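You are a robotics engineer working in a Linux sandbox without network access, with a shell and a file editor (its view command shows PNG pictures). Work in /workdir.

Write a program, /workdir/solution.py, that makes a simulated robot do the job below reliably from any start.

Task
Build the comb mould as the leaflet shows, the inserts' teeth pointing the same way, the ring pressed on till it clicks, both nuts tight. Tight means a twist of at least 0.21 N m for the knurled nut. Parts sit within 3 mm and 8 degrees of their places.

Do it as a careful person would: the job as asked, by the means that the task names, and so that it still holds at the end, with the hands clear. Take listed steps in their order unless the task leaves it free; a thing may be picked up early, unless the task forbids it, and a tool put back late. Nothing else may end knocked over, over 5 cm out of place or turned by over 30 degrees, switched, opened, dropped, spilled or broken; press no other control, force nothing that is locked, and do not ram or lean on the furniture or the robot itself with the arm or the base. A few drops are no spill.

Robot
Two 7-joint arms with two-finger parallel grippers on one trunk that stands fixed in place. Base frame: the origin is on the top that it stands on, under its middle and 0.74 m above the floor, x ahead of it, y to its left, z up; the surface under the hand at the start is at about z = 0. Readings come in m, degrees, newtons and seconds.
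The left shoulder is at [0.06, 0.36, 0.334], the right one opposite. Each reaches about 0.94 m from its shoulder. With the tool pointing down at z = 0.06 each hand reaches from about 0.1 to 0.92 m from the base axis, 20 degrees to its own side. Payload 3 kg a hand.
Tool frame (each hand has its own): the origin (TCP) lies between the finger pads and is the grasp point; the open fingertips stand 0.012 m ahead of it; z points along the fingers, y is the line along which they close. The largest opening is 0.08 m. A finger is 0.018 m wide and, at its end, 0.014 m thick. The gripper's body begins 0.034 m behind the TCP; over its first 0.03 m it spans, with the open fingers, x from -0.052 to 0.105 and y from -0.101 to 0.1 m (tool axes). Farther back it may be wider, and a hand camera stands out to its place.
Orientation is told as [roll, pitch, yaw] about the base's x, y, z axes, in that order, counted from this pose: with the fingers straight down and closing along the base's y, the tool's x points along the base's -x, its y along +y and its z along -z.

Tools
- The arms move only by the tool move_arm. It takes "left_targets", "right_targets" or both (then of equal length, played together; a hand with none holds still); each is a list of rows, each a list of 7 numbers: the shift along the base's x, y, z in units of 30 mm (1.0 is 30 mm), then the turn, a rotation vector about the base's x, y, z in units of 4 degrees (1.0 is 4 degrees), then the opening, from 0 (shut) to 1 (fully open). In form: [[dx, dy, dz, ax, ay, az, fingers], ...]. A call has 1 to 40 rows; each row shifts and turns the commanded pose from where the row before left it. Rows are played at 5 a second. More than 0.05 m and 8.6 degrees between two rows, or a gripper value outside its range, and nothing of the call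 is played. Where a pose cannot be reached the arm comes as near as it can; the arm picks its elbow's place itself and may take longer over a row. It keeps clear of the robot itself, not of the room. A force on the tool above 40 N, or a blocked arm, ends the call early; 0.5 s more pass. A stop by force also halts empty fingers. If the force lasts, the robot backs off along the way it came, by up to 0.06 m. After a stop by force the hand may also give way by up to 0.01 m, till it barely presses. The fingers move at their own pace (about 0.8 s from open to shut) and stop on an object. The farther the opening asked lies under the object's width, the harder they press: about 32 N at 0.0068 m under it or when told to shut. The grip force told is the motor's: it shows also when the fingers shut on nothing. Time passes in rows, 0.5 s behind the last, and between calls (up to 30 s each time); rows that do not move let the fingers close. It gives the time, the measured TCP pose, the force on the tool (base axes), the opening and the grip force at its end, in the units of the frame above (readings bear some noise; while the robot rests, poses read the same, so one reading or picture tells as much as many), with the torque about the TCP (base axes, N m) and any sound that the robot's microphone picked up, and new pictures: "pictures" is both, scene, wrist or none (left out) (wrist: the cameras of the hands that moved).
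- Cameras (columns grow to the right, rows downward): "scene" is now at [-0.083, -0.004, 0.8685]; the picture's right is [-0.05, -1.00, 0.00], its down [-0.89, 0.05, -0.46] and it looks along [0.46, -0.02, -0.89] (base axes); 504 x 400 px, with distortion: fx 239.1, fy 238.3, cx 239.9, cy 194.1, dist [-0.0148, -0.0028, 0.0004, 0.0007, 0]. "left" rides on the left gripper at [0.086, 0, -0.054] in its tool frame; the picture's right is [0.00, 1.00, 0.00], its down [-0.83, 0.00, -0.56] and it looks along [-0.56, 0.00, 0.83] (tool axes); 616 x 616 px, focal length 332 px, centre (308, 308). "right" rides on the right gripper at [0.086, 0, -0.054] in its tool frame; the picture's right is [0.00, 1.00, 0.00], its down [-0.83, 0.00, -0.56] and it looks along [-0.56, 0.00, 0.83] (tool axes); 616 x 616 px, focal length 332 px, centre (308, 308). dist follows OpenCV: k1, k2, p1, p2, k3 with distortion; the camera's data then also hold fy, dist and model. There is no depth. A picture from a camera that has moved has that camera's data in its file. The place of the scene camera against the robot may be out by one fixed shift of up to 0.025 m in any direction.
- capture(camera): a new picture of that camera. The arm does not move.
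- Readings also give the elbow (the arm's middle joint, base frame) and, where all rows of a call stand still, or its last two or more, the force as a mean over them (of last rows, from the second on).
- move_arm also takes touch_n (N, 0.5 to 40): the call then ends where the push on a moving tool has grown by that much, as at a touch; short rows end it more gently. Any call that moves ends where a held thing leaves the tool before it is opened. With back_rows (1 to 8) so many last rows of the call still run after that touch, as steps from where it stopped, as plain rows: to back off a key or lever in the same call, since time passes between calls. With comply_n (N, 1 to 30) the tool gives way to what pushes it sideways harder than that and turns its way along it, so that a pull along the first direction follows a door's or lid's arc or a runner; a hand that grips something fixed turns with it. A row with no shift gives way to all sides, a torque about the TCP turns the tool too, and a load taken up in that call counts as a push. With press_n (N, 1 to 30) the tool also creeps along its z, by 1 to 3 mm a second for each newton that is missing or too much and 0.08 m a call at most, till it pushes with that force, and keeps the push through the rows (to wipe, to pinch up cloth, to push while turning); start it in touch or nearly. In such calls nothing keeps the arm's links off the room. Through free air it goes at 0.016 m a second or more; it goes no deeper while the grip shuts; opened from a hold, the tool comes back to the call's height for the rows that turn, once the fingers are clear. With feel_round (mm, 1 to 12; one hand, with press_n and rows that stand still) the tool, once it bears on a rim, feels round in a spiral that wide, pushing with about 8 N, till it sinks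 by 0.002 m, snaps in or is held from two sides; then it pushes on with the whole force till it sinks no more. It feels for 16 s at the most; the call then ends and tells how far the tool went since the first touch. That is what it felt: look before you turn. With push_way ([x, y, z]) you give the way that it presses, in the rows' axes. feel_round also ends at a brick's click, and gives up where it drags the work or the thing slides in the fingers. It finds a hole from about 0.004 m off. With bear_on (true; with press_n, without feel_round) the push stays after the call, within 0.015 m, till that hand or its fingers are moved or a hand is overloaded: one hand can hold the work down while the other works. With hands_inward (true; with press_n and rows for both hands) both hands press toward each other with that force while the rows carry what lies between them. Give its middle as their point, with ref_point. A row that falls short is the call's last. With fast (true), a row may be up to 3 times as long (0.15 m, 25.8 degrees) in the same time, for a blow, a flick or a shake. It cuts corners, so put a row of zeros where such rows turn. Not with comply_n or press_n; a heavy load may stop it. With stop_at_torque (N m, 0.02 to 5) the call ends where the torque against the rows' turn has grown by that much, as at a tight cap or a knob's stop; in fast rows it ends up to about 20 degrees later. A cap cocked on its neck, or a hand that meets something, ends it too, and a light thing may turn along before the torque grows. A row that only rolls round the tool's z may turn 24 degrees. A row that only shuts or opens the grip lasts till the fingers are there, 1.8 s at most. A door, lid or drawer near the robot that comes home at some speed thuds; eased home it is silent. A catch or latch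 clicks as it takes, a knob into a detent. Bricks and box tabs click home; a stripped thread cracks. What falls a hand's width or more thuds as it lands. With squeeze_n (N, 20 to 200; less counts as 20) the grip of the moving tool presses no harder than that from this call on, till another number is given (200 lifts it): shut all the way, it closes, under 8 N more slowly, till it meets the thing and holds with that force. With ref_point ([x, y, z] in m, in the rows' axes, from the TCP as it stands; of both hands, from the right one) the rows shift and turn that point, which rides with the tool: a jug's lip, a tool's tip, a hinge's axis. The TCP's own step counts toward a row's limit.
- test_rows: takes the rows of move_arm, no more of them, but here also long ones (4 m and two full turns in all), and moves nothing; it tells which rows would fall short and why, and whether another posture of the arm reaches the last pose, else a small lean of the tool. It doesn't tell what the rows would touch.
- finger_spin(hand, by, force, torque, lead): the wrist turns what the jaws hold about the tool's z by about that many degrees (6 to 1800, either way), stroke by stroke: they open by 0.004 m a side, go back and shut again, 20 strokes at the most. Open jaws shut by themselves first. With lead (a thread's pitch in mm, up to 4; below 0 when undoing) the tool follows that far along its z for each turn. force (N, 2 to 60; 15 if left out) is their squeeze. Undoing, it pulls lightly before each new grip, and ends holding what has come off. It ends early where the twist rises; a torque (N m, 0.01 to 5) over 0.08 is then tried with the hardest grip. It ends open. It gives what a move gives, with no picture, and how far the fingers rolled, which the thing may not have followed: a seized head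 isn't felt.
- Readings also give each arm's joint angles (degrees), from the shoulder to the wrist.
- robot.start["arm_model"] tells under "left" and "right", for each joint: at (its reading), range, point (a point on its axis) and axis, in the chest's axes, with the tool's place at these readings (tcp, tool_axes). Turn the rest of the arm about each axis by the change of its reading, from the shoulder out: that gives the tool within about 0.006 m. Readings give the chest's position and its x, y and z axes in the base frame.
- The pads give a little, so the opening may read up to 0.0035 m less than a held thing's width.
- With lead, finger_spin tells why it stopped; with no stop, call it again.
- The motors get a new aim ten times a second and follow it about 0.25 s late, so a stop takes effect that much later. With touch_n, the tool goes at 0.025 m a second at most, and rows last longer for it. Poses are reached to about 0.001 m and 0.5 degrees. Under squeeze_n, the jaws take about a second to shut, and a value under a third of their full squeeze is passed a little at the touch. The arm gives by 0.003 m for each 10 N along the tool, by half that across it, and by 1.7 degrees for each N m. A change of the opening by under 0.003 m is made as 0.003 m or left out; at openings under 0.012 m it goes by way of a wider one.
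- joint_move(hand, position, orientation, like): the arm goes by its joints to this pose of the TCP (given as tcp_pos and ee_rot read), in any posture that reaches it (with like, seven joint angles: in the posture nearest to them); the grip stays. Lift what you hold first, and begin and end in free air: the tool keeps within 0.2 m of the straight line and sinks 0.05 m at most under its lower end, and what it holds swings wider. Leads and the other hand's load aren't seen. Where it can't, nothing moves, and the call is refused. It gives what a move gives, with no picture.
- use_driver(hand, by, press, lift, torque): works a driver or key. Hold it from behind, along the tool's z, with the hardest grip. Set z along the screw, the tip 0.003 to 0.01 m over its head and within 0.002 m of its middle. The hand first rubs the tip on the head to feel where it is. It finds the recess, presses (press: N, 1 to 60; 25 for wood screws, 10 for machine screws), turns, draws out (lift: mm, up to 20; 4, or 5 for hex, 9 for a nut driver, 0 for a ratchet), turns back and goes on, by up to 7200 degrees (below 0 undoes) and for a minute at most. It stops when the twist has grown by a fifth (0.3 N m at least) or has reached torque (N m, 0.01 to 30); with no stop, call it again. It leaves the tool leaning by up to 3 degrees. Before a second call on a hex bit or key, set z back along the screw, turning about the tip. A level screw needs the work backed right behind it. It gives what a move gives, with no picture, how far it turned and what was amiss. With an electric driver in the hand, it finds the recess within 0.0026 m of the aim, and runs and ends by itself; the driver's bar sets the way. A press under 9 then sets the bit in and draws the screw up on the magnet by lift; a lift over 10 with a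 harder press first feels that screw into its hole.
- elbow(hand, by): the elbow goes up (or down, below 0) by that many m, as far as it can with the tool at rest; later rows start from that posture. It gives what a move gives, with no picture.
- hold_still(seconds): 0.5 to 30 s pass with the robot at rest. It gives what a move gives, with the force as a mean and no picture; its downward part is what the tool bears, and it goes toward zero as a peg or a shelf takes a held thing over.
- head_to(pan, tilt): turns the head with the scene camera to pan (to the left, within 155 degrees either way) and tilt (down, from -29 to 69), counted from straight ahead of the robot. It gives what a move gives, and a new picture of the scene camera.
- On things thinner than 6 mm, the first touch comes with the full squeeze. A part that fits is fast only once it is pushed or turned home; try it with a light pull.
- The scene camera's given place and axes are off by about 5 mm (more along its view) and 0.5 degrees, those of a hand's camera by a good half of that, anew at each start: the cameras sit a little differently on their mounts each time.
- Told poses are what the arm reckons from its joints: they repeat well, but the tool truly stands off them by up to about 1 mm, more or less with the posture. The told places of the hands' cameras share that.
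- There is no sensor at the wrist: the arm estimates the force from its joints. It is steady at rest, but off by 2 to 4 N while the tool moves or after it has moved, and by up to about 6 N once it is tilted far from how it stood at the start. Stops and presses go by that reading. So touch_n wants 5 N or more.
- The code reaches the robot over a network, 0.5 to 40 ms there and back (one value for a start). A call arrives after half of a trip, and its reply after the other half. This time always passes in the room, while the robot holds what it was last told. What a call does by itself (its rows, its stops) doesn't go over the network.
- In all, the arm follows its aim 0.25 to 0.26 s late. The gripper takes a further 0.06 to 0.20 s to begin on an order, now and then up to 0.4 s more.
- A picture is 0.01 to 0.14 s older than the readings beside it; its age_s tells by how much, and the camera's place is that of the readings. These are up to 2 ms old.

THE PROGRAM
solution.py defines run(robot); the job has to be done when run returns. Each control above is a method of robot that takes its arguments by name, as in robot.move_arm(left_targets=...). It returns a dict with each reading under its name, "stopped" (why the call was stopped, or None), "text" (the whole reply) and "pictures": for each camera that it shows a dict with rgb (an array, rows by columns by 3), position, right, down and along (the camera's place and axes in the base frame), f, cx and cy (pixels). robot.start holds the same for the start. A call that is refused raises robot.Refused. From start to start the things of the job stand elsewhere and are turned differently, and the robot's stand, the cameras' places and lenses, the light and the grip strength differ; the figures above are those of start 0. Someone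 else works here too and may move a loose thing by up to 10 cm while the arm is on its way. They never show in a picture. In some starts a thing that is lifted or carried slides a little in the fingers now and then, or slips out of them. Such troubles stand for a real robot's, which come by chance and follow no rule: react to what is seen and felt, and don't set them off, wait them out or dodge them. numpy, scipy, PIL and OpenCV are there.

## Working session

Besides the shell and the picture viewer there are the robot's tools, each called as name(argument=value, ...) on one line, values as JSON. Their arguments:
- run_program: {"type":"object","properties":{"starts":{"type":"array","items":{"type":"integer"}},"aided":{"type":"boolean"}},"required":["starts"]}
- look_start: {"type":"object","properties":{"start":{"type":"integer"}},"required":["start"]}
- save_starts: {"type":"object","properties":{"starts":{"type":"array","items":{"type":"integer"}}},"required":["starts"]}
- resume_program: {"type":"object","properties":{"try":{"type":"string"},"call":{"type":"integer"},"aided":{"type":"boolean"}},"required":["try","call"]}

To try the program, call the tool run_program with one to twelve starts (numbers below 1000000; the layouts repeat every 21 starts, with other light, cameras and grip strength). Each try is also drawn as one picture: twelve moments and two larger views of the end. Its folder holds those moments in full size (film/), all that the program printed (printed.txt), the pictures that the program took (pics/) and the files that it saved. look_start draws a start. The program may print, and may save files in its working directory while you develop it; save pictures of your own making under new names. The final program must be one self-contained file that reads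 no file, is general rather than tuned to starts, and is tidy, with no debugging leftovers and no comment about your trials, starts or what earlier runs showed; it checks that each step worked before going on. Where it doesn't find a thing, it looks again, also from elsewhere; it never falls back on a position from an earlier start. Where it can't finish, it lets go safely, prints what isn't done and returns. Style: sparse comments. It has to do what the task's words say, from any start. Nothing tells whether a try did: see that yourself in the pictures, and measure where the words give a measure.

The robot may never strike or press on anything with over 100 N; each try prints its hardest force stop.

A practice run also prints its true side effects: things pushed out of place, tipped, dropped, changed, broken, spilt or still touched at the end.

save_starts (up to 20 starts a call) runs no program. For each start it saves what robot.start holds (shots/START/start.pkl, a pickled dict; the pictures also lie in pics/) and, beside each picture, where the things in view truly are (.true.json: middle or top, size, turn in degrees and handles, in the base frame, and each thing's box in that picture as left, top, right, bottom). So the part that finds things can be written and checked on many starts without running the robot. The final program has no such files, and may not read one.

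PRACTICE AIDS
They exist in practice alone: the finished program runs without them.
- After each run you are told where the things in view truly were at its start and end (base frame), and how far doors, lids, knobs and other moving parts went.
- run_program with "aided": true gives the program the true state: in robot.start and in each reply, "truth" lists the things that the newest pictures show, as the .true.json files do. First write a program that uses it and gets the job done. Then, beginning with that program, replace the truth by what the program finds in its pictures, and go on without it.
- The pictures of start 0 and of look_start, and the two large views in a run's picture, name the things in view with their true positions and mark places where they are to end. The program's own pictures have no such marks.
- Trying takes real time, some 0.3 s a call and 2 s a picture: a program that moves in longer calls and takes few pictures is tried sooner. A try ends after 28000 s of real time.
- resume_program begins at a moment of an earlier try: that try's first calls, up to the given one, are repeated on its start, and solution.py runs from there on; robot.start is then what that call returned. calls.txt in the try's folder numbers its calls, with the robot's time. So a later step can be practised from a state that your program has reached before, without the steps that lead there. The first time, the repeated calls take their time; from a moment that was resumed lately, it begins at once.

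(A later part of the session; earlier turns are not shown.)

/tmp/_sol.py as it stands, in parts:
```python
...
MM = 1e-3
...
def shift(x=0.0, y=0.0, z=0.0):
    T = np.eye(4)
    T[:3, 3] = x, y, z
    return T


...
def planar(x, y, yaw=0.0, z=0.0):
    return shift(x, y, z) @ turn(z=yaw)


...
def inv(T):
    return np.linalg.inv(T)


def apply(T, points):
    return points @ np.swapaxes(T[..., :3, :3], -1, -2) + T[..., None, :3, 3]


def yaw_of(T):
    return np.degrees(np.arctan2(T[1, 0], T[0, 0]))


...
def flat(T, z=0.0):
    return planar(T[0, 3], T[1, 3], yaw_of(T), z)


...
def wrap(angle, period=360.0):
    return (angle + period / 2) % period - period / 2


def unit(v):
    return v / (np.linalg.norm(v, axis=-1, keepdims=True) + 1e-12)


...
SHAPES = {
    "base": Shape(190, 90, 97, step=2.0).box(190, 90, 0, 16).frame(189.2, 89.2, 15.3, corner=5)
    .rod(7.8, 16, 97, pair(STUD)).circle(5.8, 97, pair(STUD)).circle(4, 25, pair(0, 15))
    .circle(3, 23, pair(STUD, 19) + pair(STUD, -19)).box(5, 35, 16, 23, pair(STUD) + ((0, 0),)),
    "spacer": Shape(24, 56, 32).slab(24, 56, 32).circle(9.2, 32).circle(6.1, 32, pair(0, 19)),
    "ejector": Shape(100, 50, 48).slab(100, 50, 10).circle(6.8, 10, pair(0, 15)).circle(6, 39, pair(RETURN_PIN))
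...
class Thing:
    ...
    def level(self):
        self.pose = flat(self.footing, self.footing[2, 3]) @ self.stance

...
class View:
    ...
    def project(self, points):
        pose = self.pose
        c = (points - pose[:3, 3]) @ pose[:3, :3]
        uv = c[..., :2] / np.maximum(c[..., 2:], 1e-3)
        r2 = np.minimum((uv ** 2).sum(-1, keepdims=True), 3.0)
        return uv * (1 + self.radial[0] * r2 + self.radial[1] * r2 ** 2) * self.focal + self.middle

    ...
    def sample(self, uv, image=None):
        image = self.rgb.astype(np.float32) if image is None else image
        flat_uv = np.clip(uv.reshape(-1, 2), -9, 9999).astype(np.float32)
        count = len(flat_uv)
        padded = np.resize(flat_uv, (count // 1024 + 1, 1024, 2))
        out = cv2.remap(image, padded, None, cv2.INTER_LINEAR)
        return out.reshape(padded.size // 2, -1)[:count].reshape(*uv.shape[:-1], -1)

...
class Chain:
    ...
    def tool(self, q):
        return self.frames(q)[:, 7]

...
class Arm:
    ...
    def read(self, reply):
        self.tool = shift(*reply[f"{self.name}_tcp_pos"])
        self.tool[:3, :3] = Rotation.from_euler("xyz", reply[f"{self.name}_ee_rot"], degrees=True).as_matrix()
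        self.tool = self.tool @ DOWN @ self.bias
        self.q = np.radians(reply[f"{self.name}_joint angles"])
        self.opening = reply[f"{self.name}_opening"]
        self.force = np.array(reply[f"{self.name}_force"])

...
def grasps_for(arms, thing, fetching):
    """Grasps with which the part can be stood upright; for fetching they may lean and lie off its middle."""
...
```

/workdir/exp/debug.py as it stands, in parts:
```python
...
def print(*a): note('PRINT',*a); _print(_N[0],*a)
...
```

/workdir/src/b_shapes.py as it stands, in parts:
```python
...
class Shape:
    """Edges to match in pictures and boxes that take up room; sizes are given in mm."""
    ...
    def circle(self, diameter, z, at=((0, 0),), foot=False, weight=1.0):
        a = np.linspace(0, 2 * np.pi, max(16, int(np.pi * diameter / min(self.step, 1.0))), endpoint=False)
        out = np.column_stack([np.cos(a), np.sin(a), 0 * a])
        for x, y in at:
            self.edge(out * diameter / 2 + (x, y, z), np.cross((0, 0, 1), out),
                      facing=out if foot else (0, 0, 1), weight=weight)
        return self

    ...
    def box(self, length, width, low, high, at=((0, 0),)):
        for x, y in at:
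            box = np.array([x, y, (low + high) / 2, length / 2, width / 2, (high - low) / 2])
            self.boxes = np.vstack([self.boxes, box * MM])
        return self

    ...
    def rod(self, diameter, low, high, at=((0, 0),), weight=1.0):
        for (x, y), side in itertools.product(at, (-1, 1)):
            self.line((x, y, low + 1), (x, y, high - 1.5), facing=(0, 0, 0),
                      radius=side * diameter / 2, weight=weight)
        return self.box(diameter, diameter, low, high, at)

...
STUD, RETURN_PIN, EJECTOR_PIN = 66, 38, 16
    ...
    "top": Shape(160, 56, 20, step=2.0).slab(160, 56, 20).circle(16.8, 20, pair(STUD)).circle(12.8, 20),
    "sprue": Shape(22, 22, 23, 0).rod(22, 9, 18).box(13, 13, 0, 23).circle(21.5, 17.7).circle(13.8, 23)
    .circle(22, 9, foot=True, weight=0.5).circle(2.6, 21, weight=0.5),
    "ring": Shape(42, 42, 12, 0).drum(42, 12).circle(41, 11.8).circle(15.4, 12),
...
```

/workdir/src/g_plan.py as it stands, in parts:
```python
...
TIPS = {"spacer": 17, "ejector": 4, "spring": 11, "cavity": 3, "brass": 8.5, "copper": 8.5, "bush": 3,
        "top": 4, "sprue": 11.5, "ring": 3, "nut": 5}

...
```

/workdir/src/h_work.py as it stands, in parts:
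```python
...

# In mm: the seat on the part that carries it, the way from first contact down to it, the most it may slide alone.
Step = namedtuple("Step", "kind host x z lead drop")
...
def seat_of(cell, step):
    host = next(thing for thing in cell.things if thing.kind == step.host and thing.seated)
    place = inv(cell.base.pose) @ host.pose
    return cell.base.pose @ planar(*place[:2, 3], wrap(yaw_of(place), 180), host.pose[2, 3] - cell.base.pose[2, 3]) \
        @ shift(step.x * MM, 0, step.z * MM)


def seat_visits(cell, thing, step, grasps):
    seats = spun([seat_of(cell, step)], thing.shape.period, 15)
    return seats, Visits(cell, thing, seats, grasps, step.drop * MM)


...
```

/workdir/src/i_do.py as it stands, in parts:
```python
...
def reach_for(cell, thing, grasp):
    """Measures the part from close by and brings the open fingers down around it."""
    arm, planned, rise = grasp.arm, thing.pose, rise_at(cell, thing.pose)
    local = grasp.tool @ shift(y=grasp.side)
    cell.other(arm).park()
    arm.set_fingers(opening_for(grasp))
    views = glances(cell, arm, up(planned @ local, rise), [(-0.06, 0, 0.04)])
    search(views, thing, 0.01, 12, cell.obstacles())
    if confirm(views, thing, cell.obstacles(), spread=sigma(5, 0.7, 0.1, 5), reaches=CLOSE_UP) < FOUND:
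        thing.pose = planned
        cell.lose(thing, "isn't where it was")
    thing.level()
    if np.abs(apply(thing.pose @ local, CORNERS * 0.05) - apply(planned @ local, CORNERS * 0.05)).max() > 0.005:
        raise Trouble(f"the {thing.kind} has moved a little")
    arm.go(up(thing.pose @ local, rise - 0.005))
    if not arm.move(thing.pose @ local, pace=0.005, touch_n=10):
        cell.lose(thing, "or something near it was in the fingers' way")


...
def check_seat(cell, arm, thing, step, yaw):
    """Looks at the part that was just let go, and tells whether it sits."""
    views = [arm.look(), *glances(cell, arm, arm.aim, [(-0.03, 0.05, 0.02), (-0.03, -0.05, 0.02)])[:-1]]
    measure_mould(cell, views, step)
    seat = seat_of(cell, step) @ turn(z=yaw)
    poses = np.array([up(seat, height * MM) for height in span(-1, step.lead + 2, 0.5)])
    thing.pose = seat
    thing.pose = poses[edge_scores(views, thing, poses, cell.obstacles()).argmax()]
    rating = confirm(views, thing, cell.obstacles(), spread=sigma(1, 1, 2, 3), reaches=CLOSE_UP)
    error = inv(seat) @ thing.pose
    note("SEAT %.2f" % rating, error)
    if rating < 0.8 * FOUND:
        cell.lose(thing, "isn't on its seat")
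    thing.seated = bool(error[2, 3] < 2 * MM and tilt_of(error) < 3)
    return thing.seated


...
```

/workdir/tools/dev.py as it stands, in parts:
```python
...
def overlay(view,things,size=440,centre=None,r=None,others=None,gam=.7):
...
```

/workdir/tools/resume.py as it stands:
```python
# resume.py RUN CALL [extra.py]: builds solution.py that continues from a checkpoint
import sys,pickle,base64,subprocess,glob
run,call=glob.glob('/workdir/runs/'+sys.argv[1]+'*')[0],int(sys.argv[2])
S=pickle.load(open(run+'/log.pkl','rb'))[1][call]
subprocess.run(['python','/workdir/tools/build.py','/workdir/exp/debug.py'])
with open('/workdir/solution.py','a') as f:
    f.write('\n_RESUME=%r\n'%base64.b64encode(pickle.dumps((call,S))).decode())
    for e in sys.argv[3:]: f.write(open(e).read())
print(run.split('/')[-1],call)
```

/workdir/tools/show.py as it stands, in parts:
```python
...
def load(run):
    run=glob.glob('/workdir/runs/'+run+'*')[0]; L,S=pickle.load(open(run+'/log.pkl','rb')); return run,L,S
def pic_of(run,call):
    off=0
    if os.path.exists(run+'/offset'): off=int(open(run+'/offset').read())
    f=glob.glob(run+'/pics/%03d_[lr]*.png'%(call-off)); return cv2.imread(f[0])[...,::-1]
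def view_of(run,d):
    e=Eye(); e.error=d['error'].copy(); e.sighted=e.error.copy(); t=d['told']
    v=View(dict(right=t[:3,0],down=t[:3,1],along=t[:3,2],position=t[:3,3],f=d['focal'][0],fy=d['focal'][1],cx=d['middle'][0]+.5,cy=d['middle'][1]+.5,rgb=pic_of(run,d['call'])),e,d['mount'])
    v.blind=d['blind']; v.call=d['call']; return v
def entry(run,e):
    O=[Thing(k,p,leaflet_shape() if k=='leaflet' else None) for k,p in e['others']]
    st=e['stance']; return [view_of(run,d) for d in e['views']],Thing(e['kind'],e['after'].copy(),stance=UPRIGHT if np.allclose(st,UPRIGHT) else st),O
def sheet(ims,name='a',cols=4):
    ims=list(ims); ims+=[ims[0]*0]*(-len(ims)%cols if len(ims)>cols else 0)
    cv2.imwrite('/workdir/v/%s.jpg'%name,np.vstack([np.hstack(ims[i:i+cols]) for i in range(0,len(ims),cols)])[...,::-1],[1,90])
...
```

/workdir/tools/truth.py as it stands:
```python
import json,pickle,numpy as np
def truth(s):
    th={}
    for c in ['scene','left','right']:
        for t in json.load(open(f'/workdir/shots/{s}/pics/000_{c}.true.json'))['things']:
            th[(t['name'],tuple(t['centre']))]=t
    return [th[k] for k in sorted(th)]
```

```bash
cd /workdir && tail -60 runs/014_start4/notes.txt | cut -c1-200; ls runs/014_start4/pics/*.json | head -3; cat $(ls runs/014_start4/pics/*.json | sed -n 5p) | head -c 800
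```

```text
739 host 0.87 (-0.1 0.0 64.2|-0.2 0.1 0.1)
739 grip 0.53  (-0.1 -0.1 -0.1|0.0 0.5 0.0) (-0.2 -0.2 -0.3|-0.0 -0.0 -0.1)
741 down [-0.3  0.4  3.6] [-1.   0.3  0.2]
742 felt [-3.1  0.8  3.1] 
743 down [-3.1 -0.3  3.3] [-0.9 -0.3 -0.5]
744 felt [-6.7 -1.9 -7.9] ): it sank and bears again, or i
757 base 0.83 (-0.1 0.1 0.2|0.0 0.0 0.1)
757 host 0.73 (0.7 -0.7 64.0|-0.2 0.0 0.1)
757 SEAT 0.70 (0.4 0.2 -2.2|0.9 -1.5 -1.8)
757 checkpoint ring
757 == ring ('fetch', 'right', 0.5, None)
765 see ring 0.88 [569.7  14.6   0. ]
765 PRINT ring: the ring has moved a little
765 checkpoint ring
765 == ring ('fetch', 'right', 0.5, None)
771 see ring 0.84 [569.8  14.6   0.5]
778 grip 0.70  (-0.6 -0.1 0.5|0.0 0.6 -0.0) (0.1 -0.3 -0.2|-0.1 -0.1 0.1)
781 put down -0.0385
783 checkpoint ring
783 == ring ('fetch', 'right', 0.5, None)
790 see ring 0.69 [528.7 -26.1   0.9]
790 PRINT ring: the ring has moved a little
790 checkpoint ring
790 == ring ('fetch', 'right', 0.5, None)
796 see ring 0.77 [528.9 -26.    0.3]
803 grip 0.74  (-0.9 -0.1 0.5|0.1 0.6 -0.0) (0.3 0.1 0.1|0.1 -0.1 0.2)
806 put down 0.204
808 checkpoint ring
808 == ring ('fetch', 'right', 0.5, None)
815 see ring 0.77 [490.9 -25.6   0.3]
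822 grip 0.72  (-1.0 -0.1 0.2|-0.0 0.1 -0.0) (-0.7 -0.3 0.4|-0.1 -0.1 -0.1)
825 put down -0.0465
827 checkpoint ring
827 == ring ('fetch', 'right', 0.5, None)
834 see ring 0.75 [491.1 -25.8   0.2]
841 grip 0.71  (-1.0 -0.1 0.2|-0.1 0.0 -0.0) (0.2 0.0 0.1|0.0 0.1 -0.1)
844 put down 0.0924
846 checkpoint ring
846 == ring ('fetch', 'right', 0.5, None)
853 see ring 0.76 [490.4 -26.1   0.6]
853 PRINT ring: the ring has moved a little
853 checkpoint ring
853 == ring ('fetch', 'right', 0.5, None)
859 see ring 0.75 [490.4 -26.1   0.3]
863 PRINT not done: ring
864 stopped joint_move stopped (right hand): the held thing left the tool; the commanded pose is now the measured one
864 PRINT sture)["stopped"]
              ~~~~~~~~~~^^^^^^^^^
  File "solution.py", line 933, in swing
    return self.call("joint_move", pose @ self.bias, hand=self.name, position=pose[:3, 3].tolist(),
           ~~~~~~~~~^^^^^^^^^^^^^^^^^^^^^^^^^^^^^^^^^^^^^^^^^^^^^^^^^^^^^^^^^^^^^^^^^^^^^^^^^^^^^^^
                     orientation=angles.tolist(), like=np.degrees(q).tolist())
                     ^^^^^^^^^^^^^^^^^^^^^^^^^^^^^^^^^^^^^^^^^^^^^^^^^^^^^^^^^
  File "solution.py", line 891, in call
    self.cell.lose(thing, "slipped out")
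    ~~~~~~~~~~~~~~^^^^^^^^^^^^^^^^^^^^^^
  File "solution.py", line 1100, in lose
    raise Trouble(f"the {thing.kind} {how}")
<run_path>.Trouble: the ring slipped out

runs/014_start4/pics/000_left.json
runs/014_start4/pics/000_right.json
runs/014_start4/pics/000_scene.json
{"position": [0.4561, 0.317, 0.2951], "right": [0.8657, -0.5005, 0.0022], "down": [-0.4142, -0.714, 0.5644], "along": [-0.2809, -0.4895, -0.8255], "f": 332.0, "cx": 308.0, "cy": 308.0, "age_s": 0.05}
```

```bash
cd /workdir && python - <<'E'
import re
s=open('tools/show.py').read()
a=s.index('def pic_of'); b=s.index('def view_of')
s=s[:a]+'''def pic_of(run,call):
    calls=[int(l.split()[0]) for l in open(run+'/calls.txt') if 'capture' in l]
    files=[f for f in sorted(glob.glob(run+'/pics/*.png'),key=lambda f:int(f.split('/')[-1].split('_')[0])) if '/000_' not in f]
    return cv2.imread(files[calls.index(call)-len(calls)])[...,::-1]
'''+s[b:]
open('tools/show.py','w').write(s)
E
grep -c capture runs/014_start4/calls.txt; ls runs/014_start4/pics/*.png | wc -l; grep -n "sprue" runs/014_start4/notes.txt | head -30; sed -n '/^585/,/^640/p' runs/014_start4/notes.txt | cut -c1-160 | head -40; cd tools; python show.py 014 598:sprue 611:sprue:a 621:sprue 757:sprue:a
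```

```text
196
199
154:583 checkpoint sprue
155:583 == sprue ('fetch', 'left', 1.6, None)
156:591 see sprue 0.71 [780.2 214.3   0.3]
159:603 checkpoint sprue
160:603 == sprue ('direct', 'right', 3.0, np.float64(0.0))
161:611 see sprue 0.68 [451.4  14.3  -0.3]
179:640 PRINT sprue: the sprue doesn't go down to its seat
182:650 checkpoint sprue
183:650 == sprue ('direct', 'right', 2.8, np.float64(0.0))
184:657 see sprue 0.69 [485.1 -70.6  -0.3]
185:657 PRINT sprue: the sprue has moved a little
186:657 checkpoint sprue
187:657 == sprue ('direct', 'right', 2.8, np.float64(0.0))
188:663 see sprue 0.66 [484.8 -71.    0.3]
206:694 PRINT sprue: the sprue doesn't go down to its seat
209:704 checkpoint sprue
210:704 == sprue ('direct', 'right', 2.8, np.float64(0.0))
211:711 see sprue 0.71 [483.6 -69.    0.3]
212:711 PRINT sprue: the sprue has moved a little
213:711 checkpoint sprue
214:711 == sprue ('direct', 'right', 2.8, np.float64(0.0))
215:717 see sprue 0.67 [483.2 -69.3   0.7]
```

View /workdir/v/a.jpg

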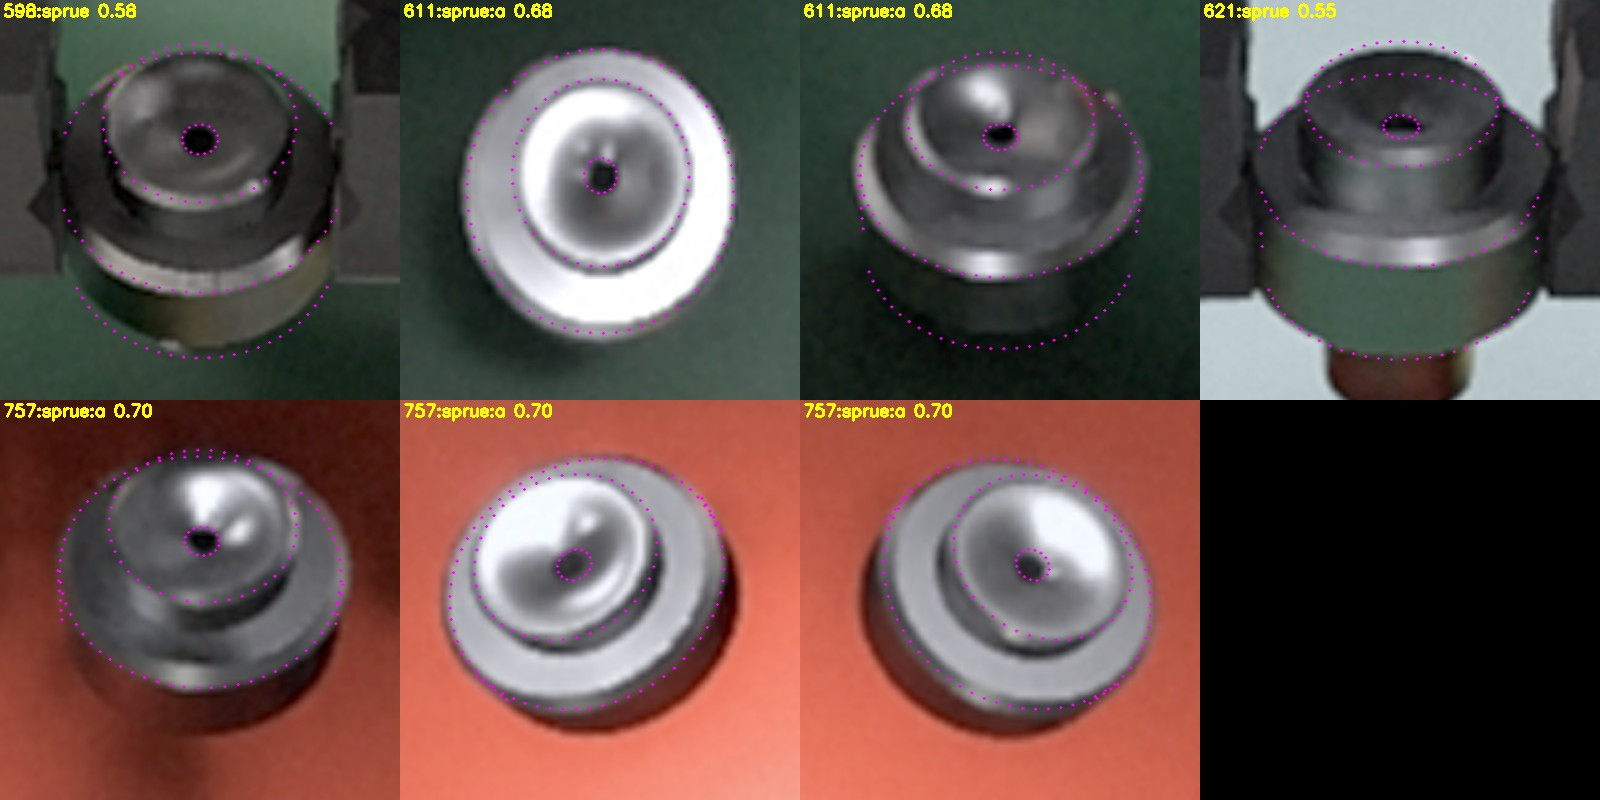

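```bash
cd /workdir && sed -n 156,235p runs/014_start4/notes.txt | cut -c1-170; cd tools; python - <<'E'
from dev import *
for t in truth(4):
    if t['name'] in ('sprue bush','locating ring','knurled nut','return spring','guide bush'): print(t)
E
```

```text
591 see sprue 0.71 [780.2 214.3   0.3]
598 grip 0.58  (0.1 -0.1 0.2|-0.1 -0.2 -0.0) (-0.2 0.2 -0.0|-0.2 0.0 -0.2)
601 put down 0.316
603 checkpoint sprue
603 == sprue ('direct', 'right', 3.0, np.float64(0.0))
611 see sprue 0.68 [451.4  14.3  -0.3]
621 base 0.82 (0.3 0.6 -0.2|0.0 0.0 0.0)
621 host 0.82 (0.3 -0.5 64.0|-0.2 -0.0 -0.0)
621 grip 0.55 [-7.5  4.  -7.5] (-7.9 -0.1 4.2|-0.0 -6.8 0.0) (-0.3 -0.4 0.1|-0.2 -0.1 0.1)
627 base 0.86 (-0.3 -0.7 -0.1|0.0 0.0 -0.1)
627 host 0.88 (0.5 -0.3 64.3|-0.3 0.0 0.1)
627 grip 0.53  (0.0 0.0 0.0|0.1 0.3 0.0) (-0.1 0.1 0.2|0.1 0.0 0.0)
631 base 0.85 (0.0 -0.1 -0.0|0.0 0.0 -0.0)
631 host 0.88 (0.5 -0.2 64.3|-0.3 0.0 0.1)
631 grip 0.55  (0.1 0.0 -0.0|0.1 0.2 0.0) (0.0 -0.6 -0.3|-0.1 -0.1 -0.0)
633 down [0.5 0.5 3.5] [-1.4 -1.8 -0.5]
634 felt [ 2.2 -2.2  3. ] 
635 down [ 1.8 -2.6  2.9] [-2.6 -0.7  0.7]
636 felt [ 3.6 -4.8  2.6] 
637 down [ 2.9 -5.3  2.7] [-1.  -1.2  0.8]
638 felt [ 4.1 -8.3  2.8] 
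639 down [ 3.3 -8.6  2.9] [-1.1 -1.1 -0.2]
640 felt [  6.1 -10.4   2.8] 
640 PRINT sprue: the sprue doesn't go down to its seat
645 grip 0.41  (0.3 -0.0 -0.3|0.0 0.1 0.0) (-0.1 -0.5 0.2|-0.0 0.0 -0.2)
648 put down -3.2
650 checkpoint sprue
650 == sprue ('direct', 'right', 2.8, np.float64(0.0))
657 see sprue 0.69 [485.1 -70.6  -0.3]
657 PRINT sprue: the sprue has moved a little
657 checkpoint sprue
657 == sprue ('direct', 'right', 2.8, np.float64(0.0))
663 see sprue 0.66 [484.8 -71.    0.3]
674 base 0.84 (0.1 0.7 0.5|0.0 0.0 0.1)
674 host 0.86 (-0.2 -0.7 63.9|-0.3 0.0 -0.0)
674 grip 0.51 [ -7.5   8.  -10. ] (-8.0 -0.1 8.2|-0.0 -8.6 0.0) (-0.2 -0.1 -0.3|-0.2 0.1 -0.1)
681 base 0.86 (0.1 -0.6 -0.3|0.0 0.0 -0.1)
681 host 0.85 (-0.3 -0.4 64.0|-0.3 0.1 -0.0)
681 grip 0.51  (-0.1 -0.0 -0.1|-0.0 0.2 -0.0) (0.1 -0.5 -0.1|-0.0 -0.2 0.2)
685 base 0.86 (0.0 -0.0 -0.1|0.0 0.0 0.0)
685 host 0.86 (-0.3 -0.4 64.1|-0.3 0.1 -0.0)
685 grip 0.55  (-0.2 0.0 -0.1|-0.0 0.6 -0.0) (0.1 0.0 -0.3|-0.0 -0.0 0.1)
687 down [-0.4  0.1  3.1] [-2.3 -0.6  0.8]
688 felt [ 2.1 -1.6  2.5] 
689 down [ 0.9 -2.6  2.5] [-1.1 -0.2  0.6]
690 felt [ 1.8 -5.3  2.6] 
691 down [ 1.2 -5.8  2.4] [-0.1 -0.7  1.1]
692 felt [ 3.2 -8.1  2.4] 
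693 down [ 2.5 -8.2  2.6] [-0.5 -0.8  0.5]
694 felt [  4.1 -11.6   2.2] 
694 PRINT sprue: the sprue doesn't go down to its seat
699 grip 0.49  (-0.1 -0.1 -0.4|-0.1 0.5 -0.0) (-0.3 -0.5 -0.4|-0.1 0.2 0.1)
702 put down -3.21
704 checkpoint sprue
704 == sprue ('direct', 'right', 2.8, np.float64(0.0))
711 see sprue 0.71 [483.6 -69.    0.3]
711 PRINT sprue: the sprue has moved a little
711 checkpoint sprue
711 == sprue ('direct', 'right', 2.8, np.float64(0.0))
717 see sprue 0.67 [483.2 -69.3   0.7]
728 base 0.81 (-0.0 0.6 -0.1|0.0 0.0 0.1)
728 host 0.86 (-0.4 -0.3 64.0|-0.3 -0.0 0.0)
728 grip 0.50 [ -8.    5.  -12.5] (-7.8 0.0 4.7|0.0 -10.2 0.0) (0.3 0.2 -0.0|0.0 -0.1 0.1)
735 base 0.87 (-0.1 -0.5 0.1|0.0 0.0 -0.1)
735 host 0.89 (-0.1 0.1 64.3|-0.3 0.1 0.1)
735 grip 0.51  (-0.2 -0.1 -0.0|0.0 0.6 0.0) (0.1 -0.0 -0.6|0.1 -0.1 -0.1)
739 base 0.86 (0.1 0.1 -0.0|0.0 0.0 0.0)
739 host 0.87 (-0.1 0.0 64.2|-0.2 0.1 0.1)
739 grip 0.53  (-0.1 -0.1 -0.1|0.0 0.5 0.0) (-0.2 -0.2 -0.3|-0.0 -0.0 -0.1)
741 down [-0.3  0.4  3.6] [-1.   0.3  0.2]
742 felt [-3.1  0.8  3.1] 
743 down [-3.1 -0.3  3.3] [-0.9 -0.3 -0.5]
744 felt [-6.7 -1.9 -7.9] ): it sank and bears again, or i
757 base 0.83 (-0.1 0.1 0.2|0.0 0.0 0.1)
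757 host 0.73 (0.7 -0.7 64.0|-0.2 0.0 0.1)
757 SEAT 0.70 (0.4 0.2 -2.2|0.9 -1.5 -1.8)
757 checkpoint ring
757 == ring ('fetch', 'right', 0.5, None)
765 see ring 0.88 [569.7  14.6   0. ]
765 PRINT ring: the ring has moved a little
{'name': 'guide bush', 'centre': [0.439, -0.156, 0.007], 'size': [0.016, 0.016, 0.014], 'yaw': 51.0, 'tilt': 0, 'foot_top_z': [0.0, 0.014], 'box': [486, 43, 515, 70]}
{'name': 'guide bush', 'centre': [0.646, 0.059, 0.007], 'size': [0.016, 0.016, 0.014], 'yaw': -76.0, 'tilt': 0, 'foot_top_z': [0.0, 0.014]}
{'name': 'knurled nut', 'centre': [0.454, 0.124, 0.008], 'size': [0.03, 0.03, 0.016], 'yaw': -69.0, 'tilt': 0, 'foot_top_z': [0.0, 0.016]}
{'name': 'knurled nut', 'centre': [0.606, 0.119, 0.008], 'size': [0.03, 0.03, 0.016], 'yaw': -12.0, 'tilt': 0, 'foot_top_z': [0.0, 0.016]}
{'name': 'locating ring', 'centre': [0.57, 0.015, 0.006], 'size': [0.042, 0.042, 0.012], 'yaw': -31.0, 'tilt': 0, 'foot_top_z': [0.0, 0.012], 'box': [602, 207, 616, 242]}
{'name': 'return spring', 'centre': [0.491, -0.073, 0.011], 'size': [0.016, 0.016, 0.022], 'yaw': -82.0, 'tilt': 0, 'foot_top_z': [0.0, 0.022], 'box': [563, 121, 598, 145]}
{'name': 'sprue bush', 'centre': [0.781, 0.214, 0.012], 'size': [0.022, 0.022, 0.023], 'yaw': 41.0, 'tilt': 0, 'foot_top_z': [0.0, 0.023]}
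```

```bash
cd /workdir/tools && cat > t_rz.py <<'E'
from show import *
def rzmap(pairs,R,Z,side=None):
    rs=np.arange(0.6,R,.1); zs=np.arange(-1,Z,.15); out=np.zeros((len(zs),len(rs)))
    a=np.linspace(0,2*np.pi,48,endpoint=False); o=np.column_stack([np.cos(a),np.sin(a),0*a]); t=np.cross((0,0,1),o)
    for v,pose in pairs:
        lv=cv2.GaussianBlur(np.log(v.rgb.astype('f4')+25),(0,0),.6); G=np.dstack([cv2.Sobel(lv,cv2.CV_32F,*d,scale=1/8) for d in ((1,0),(0,1))])
        P=(o[None,None]*rs[None,:,None,None]+np.array([0,0,1.])*zs[:,None,None,None])*MM
        uv=v.project(apply(pose,P.reshape(-1,3))).reshape(*P.shape[:-1],2); uv2=v.project(apply(pose,(P+t*1e-4).reshape(-1,3))).reshape(*P.shape[:-1],2)
        al=unit(uv2-uv); n=np.stack([-al[...,1],al[...,0]],-1)
        gx=v.sample(uv,np.ascontiguousarray(G[...,:3])); gy=v.sample(uv,np.ascontiguousarray(G[...,3:]))
        s=np.linalg.norm(gx*n[...,:1]+gy*n[...,1:],axis=-1); c=np.linalg.norm(gx*al[...,:1]+gy*al[...,1:],axis=-1)
        out+=(np.sqrt(s)-np.sqrt(c)).mean(-1)
    return rs,zs,out/len(pairs)
def peaks(rs,zs,m,n=8):
    i,j=np.nonzero(m==ndimage.maximum_filter(m,7)); k=np.argsort(-m[i,j])[:n]
    return [('d%.1f z%.1f %.3f'%(2*rs[j[a]],zs[i[a]],m[i[a],j[a]])) for a in k]
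if __name__=='__main__':
    run,L,S=load(sys.argv[1]); ims=[]
    for kind in sys.argv[2:]:
        pairs=[]
        for e in L:
            if e['kind']==kind and 'axes' not in e['how'] and e['rating']>.55 and e['after'][2,3]<.003:
                V,t,O=entry(run,e); p=flat(t.pose); pairs+=[(v,p) for v in V]
        s=SHAPES[kind].size/MM; rs,zs,m=rzmap(pairs,s[0]/2+2,s[2]+2); print(kind,len(pairs),peaks(rs,zs,m))
        im=cv2.applyColorMap((np.clip(m/m.max(),0,1)*255).astype('u1')[::-1],cv2.COLORMAP_JET); ims.append(cv2.resize(im,(400,500))[...,::-1])
    sheet(ims)
E
python t_rz.py 014 sprue ring bush spring
python - <<'E'
from show import *
run,L,S=load('014'); ims=[]
for c in (621,674,728):
    e=[e for e in L if e['call']==c and e['kind']=='sprue'][-1]
    V,t,O=entry(run,e); v=V[0]
    g=[x for x in grasps_for([None],t,False)][0]
    t.pose=v.tool@inv(g.tool); print(g.tool)
    ims.append(overlay(v,[t],500,others=O,r=60))
sheet(ims,'b')
E
```

```text
sprue 12 ['d22.2 z18.1 0.506', 'd2.0 z21.1 0.338', 'd14.2 z22.6 0.280', 'd12.0 z23.5 0.226', 'd21.2 z5.8 0.141', 'd11.6 z10.6 0.135', 'd15.6 z13.6 0.134', 'd13.8 z12.2 0.133']
ring 16 ['d15.2 z12.4 0.432', 'd41.2 z11.5 0.300', 'd40.6 z12.7 0.292', 'd42.6 z2.3 0.116', 'd40.4 z-0.5 0.114', 'd41.8 z-0.2 0.108', 'd45.2 z4.1 0.108', 'd12.2 z-0.1 0.084']
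bush 4 ['d8.4 z14.6 0.573', 'd13.8 z14.8 0.393', 'd16.4 z13.4 0.374', 'd13.8 z11.9 0.268', 'd16.0 z11.2 0.262', 'd15.4 z1.1 0.194', 'd6.4 z7.1 0.181', 'd13.8 z2.8 0.155']
spring 6 ['d9.4 z21.1 0.426', 'd15.4 z21.5 0.351', 'd16.8 z17.6 0.289', 'd16.4 z3.7 0.260', 'd9.8 z23.9 0.259', 'd16.2 z2.8 0.258', 'd6.8 z11.5 0.152', 'd6.6 z9.8 0.146']
[[-1.    0.    0.    0.  ]
 [ 0.    1.    0.    0.  ]
 [ 0.    0.   -1.    0.02]
 [ 0.    0.    0.    1.  ]]
[[-1.    0.    0.    0.  ]
 [ 0.    1.    0.    0.  ]
 [ 0.    0.   -1.    0.02]
 [ 0.    0.    0.    1.  ]]
[[-1.    0.    0.    0.  ]
 [ 0.    1.    0.    0.  ]
 [ 0.    0.   -1.    0.02]
 [ 0.    0.    0.    1.  ]]
```

View /workdir/v/b.jpg

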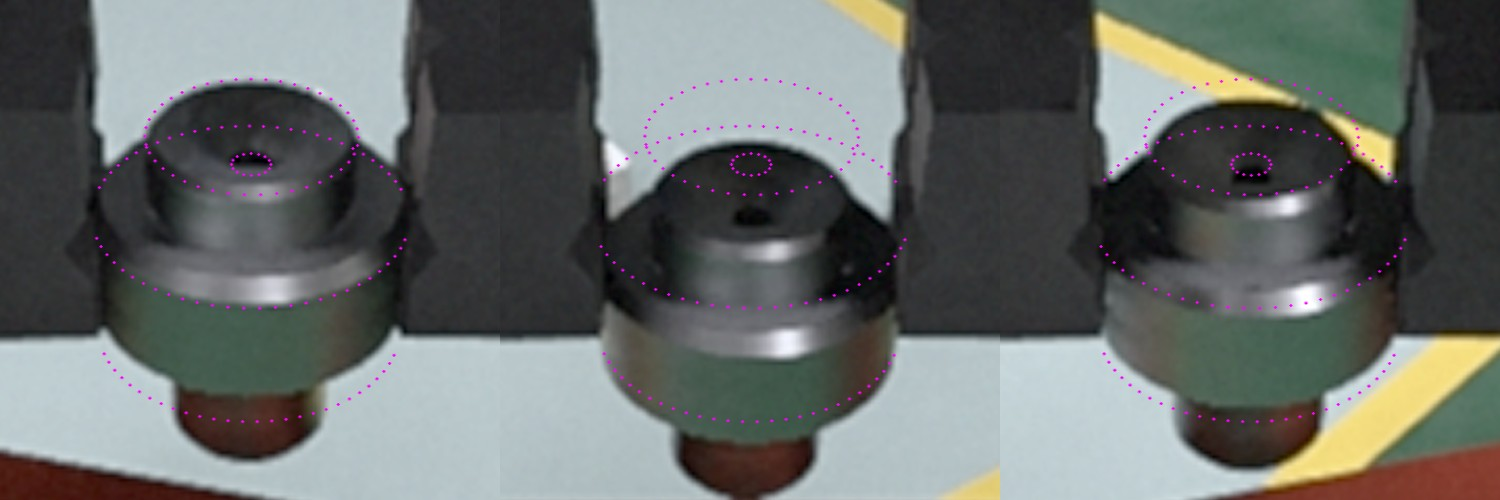

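View /workdir/v/a.jpg

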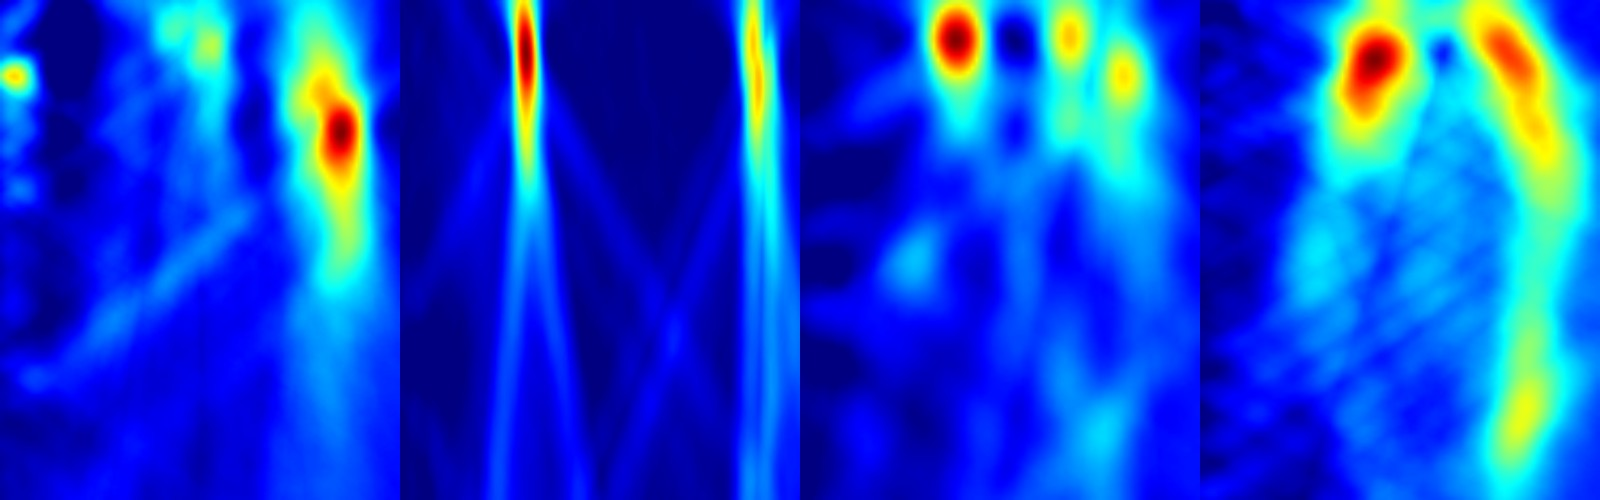

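```bash
cd /workdir && python - <<'E'
import re
def sub(f,a,b):
    s=open(f).read(); assert a in s,(f,a); open(f,'w').write(s.replace(a,b))
sub('src/b_shapes.py','''    "sprue": Shape(22, 22, 23, 0).rod(22, 9, 18).box(13, 13, 0, 23).circle(21.5, 17.7).circle(13.8, 23)
    .circle(22, 9, foot=True, weight=0.5).circle(2.6, 21, weight=0.5),''','''    "sprue": Shape(22, 22, 23, 0).rod(22, 11, 19).box(13, 13, 0, 23).circle(22, 18).circle(14, 22.7)
    .circle(22, 11, foot=True, weight=0.5).circle(2.1, 21, weight=0.5),''')
s=open('src/h_work.py').read()
a=s.index('# In mm: the seat'); b=s.index('DEAR =')
s=s[:a]+'''# In mm: the seat along its host and over the bench, the way from first contact down to it, the most it may slide alone.
Step = namedtuple("Step", "kind host x z lead drop")
STEPS = [
    Step("spacer", "base", -STUD, 16, 81, 18), Step("spacer", "base", STUD, 16, 81, 18),
    Step("ejector", "base", 0, 16, 9, 4),
    Step("spring", "ejector", -RETURN_PIN, 26, 29, 20), Step("spring", "ejector", RETURN_PIN, 26, 29, 20),
    Step("cavity", "base", 0, 48, 49, 0),
    Step("brass", "cavity", -25.2, 58, 6, 0), Step("copper", "cavity", 25.2, 58, 6, 0),
    Step("bush", "base", -STUD, 64, 33, 0), Step("bush", "base", STUD, 64, 33, 0),
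    Step("top", "base", 0, 64, 33, 0),
    Step("sprue", "top", 0, 73, 11, 0),
    Step("ring", "sprue", 0, 84, 12, 0),
    Step("nut", "base", -STUD, 84, 13, 0), Step("nut", "base", STUD, 84, 13, 0),
]
'''+s[b:]
a=s.index('    return cell.base.pose @ planar(*place'); b=s.index('def seat_visits')
s=s[:a]+'''    return cell.base.pose @ planar(*place[:2, 3], wrap(yaw_of(place), 180) * (not host.spins)) @ shift(step.x * MM, 0, step.z * MM)


'''+s[b:]
open('src/h_work.py','w').write(s)
sub('src/i_do.py','''    thing.level()
    if np.abs''','''    thing.level()
    if thing.spins:
        thing.pose = shift(*(thing.pose - planned)[:3, 3]) @ planned
    if np.abs''')
sub('src/i_do.py','''    return thing.seated
''','''    if thing.seated:
        thing.pose = seat @ flat(error)
    return thing.seated
''')
sub('src/g_plan.py','"sprue": 11.5','"sprue": 12.5')
E
python tools/resume.py 014 757
```

```text
1680 lines
014_start4 757
```

resume_program(try="014_start4", call=757)

```text
start 4: the program ran to its end; ended at 1546 s after 118 calls; force stops 0; side effects: none; picture: runs/015_start4/film.png
truly, at the start (base frame, m): mould base middle [0.708, -0.175, 0.049], turned 145.0 degrees; ejector plate middle [0.345, 0.007, 0.024], turned -26.0 degrees; spacer block middle [0.136, -0.165, 0.016], turned 3.0 degrees; return spring middle [0.491, -0.073, 0.011], turned -82.0 degrees; spacer block middle [0.185, -0.02, 0.016], turned 34.0 degrees; cavity plate middle [0.324, 0.137, 0.008], turned -25.0 degrees; brass comb insert middle [0.434, -0.09, 0.007], turned 36.0 degrees; copper comb insert middle [0.308, -0.151, 0.007], turned -154.0 degrees; guide bush middle [0.439, -0.156, 0.007], turned 51.0 degrees; guide bush middle [0.646, 0.059, 0.007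], turned -76.0 degrees; top plate middle [0.761, 0.108, 0.01], turned 8.0 degrees; sprue bush middle [0.781, 0.214, 0.012], turned 41.0 degrees; locating ring middle [0.57, 0.015, 0.006], turned -31.0 degrees; knurled nut middle [0.606, 0.119, 0.008], turned -12.0 degrees; knurled nut middle [0.454, 0.124, 0.008], turned -69.0 degrees; leaflet middle [0.459, 0.32, 0.133], turned -3.0 degrees
truly, at the end (base frame, m): mould base middle [0.708, -0.175, 0.049], turned 145.0 degrees; ejector plate middle [0.708, -0.176, 0.04], turned -35.0 degrees; spacer block middle [0.762, -0.214, 0.032], turned 145.0 degrees; return spring middle [0.676, -0.154, 0.037], turned 37.0 degrees; spacer block middle [0.653, -0.138, 0.032], turned 145.0 degrees; cavity plate middle [0.708, -0.176, 0.056], turned -35.0 degrees; guide bush middle [0.762, -0.214, 0.071], turned -124.0 degrees; top plate middle [0.708, -0.176, 0.074], turned -35.0 degrees; sprue bush middle [0.709, -0.176, 0.084], turned -122.0 degrees; locating ring middle [0.708, -0.176, 0.09], turned -150.0 degrees; knurled nut middle [0.762, -0.213, 0.092], turned 155.0 degrees; knurled nut middle [0.654, -0.137, 0.092], turned 136.0 degrees
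real s 417
```

```bash
cd /workdir && cut -c1-600 runs/015_start4/notes.txt; cat runs/015_start4/printed.txt | tail -5
```

```text
757 checkpoint ring
757 == ring ('direct', 'right', 2.5, np.float64(0.0))
765 see ring 0.80 [569.8  14.7   0.4]
775 base 0.81 (0.2 0.4 -0.1|0.0 0.0 0.1)
775 host 0.73 (0.8 -1.1 72.6|-1.3 -1.7 -136.7)
775 grip 0.69  (-0.4 -0.1 0.3|0.1 0.9 -0.0) (-0.2 0.1 -0.1|0.0 0.2 -0.2)
779 base 0.81 (0.1 0.1 0.1|0.0 0.0 -0.0)
779 host 0.72 (0.7 -1.2 72.6|-1.3 -1.7 -136.7)
779 grip 0.71  (-0.5 -0.1 0.3|0.1 1.0 -0.0) (0.0 0.3 -0.2|-0.0 0.0 -0.1)
781 down [-0.2  0.1  5.8] [-1.4 -0.7 -0.6]
781 checkpoint ring
782 12 0.0853 ['time_s: 1114.6', 'head pan, tilt: [-3.1, 59.0]']
783 SOUND ['heard: snap']
783 20 0.0839 ['time_s: 1117.5', 'head pan, tilt: [-3.1, 59.0]', 'heard: snap']
784 30 0.083 ['time_s: 1120.4', 'head pan, tilt: [-3.1, 59.0]']
797 base 0.83 (-0.3 0.0 -0.1|0.0 0.0 0.0)
797 host 0.74 (1.1 -0.9 72.6|-1.3 -1.7 -136.7)
797 SEAT 0.67 (-0.1 0.2 -0.0|0.9 0.8 -0.5)
798 checkpoint nut
798 == nut ('direct', 'right', 1.8, np.float64(0.0))
805 see nut 0.78 [454.  122.7   1.1]
815 base 0.83 (0.0 -0.0 -0.3|0.0 0.0 -0.0)
815 grip 0.57  (-0.4 -0.1 0.7|-0.0 1.1 -0.0) (-0.1 0.5 -0.0|0.1 0.3 -0.2)
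819 base 0.85 (-0.1 0.0 -0.0|0.0 0.0 0.0)
819 grip 0.63  (-0.5 -0.1 0.8|0.0 1.1 0.0) (0.1 0.4 -0.6|-0.1 -0.1 0.1)
820 nut on 0.092
820 checkpoint nut
821 0.0892 ['time_s: 1224.1', 'head pan, tilt: [-3.1, 59.0]', 'fingers rolled: 1080.0', 'strokes: 7']
822 0.0854 ['time_s: 1287.1', 'head pan, tilt: [-3.1, 59.0]', 'fingers rolled: 900.0', 'strokes: 6']
823 stopped finger_spin the twist at the wrist rose to the torque asked for
823 0.0845 ['time_s: 1329.7', 'head pan, tilt: [-3.1, 59.0]', 'fingers rolled: 215.0', 'strokes: 5', 'stopped: the twist at the wrist rose to the torque asked for']
836 base 0.93 (0.1 -0.3 0.1|0.0 0.0 0.0)
836 SEAT 0.65 (0.2 0.0 0.1|0.4 -0.9 1.5)
836 checkpoint nut
836 == nut ('direct', 'right', 1.8, np.float64(0.0))
843 see nut 0.80 [606.  118.2   0.8]
853 base 0.83 (-0.2 0.2 0.1|0.0 0.0 0.0)
853 grip 0.62  (-0.0 -0.1 0.4|-0.0 0.6 0.0) (0.2 -0.3 0.4|-0.0 0.1 0.2)
857 base 0.86 (0.1 -0.1 0.1|0.0 0.0 -0.0)
857 grip 0.57  (0.0 -0.1 0.4|-0.0 0.6 0.0) (0.0 -0.0 -0.0|-0.0 -0.0 0.2)
858 nut on 0.0916
858 checkpoint nut
859 0.0895 ['time_s: 1435.1', 'head pan, tilt: [-3.1, 59.0]', 'fingers rolled: 1050.0', 'strokes: 7']
860 0.0856 ['time_s: 1497.3', 'head pan, tilt: [-3.1, 59.0]', 'fingers rolled: 900.0', 'strokes: 6']
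861 stopped finger_spin the twist at the wrist rose to the torque asked for
861 0.0844 ['time_s: 1531.7', 'head pan, tilt: [-3.1, 59.0]', 'fingers rolled: 225.0', 'strokes: 4', 'stopped: the twist at the wrist rose to the torque asked for']
874 base 0.81 (0.2 -0.4 -0.0|0.0 0.0 -0.1)
874 SEAT 0.66 (-0.0 0.0 0.0|0.6 -0.4 0.8)
real s 417
```

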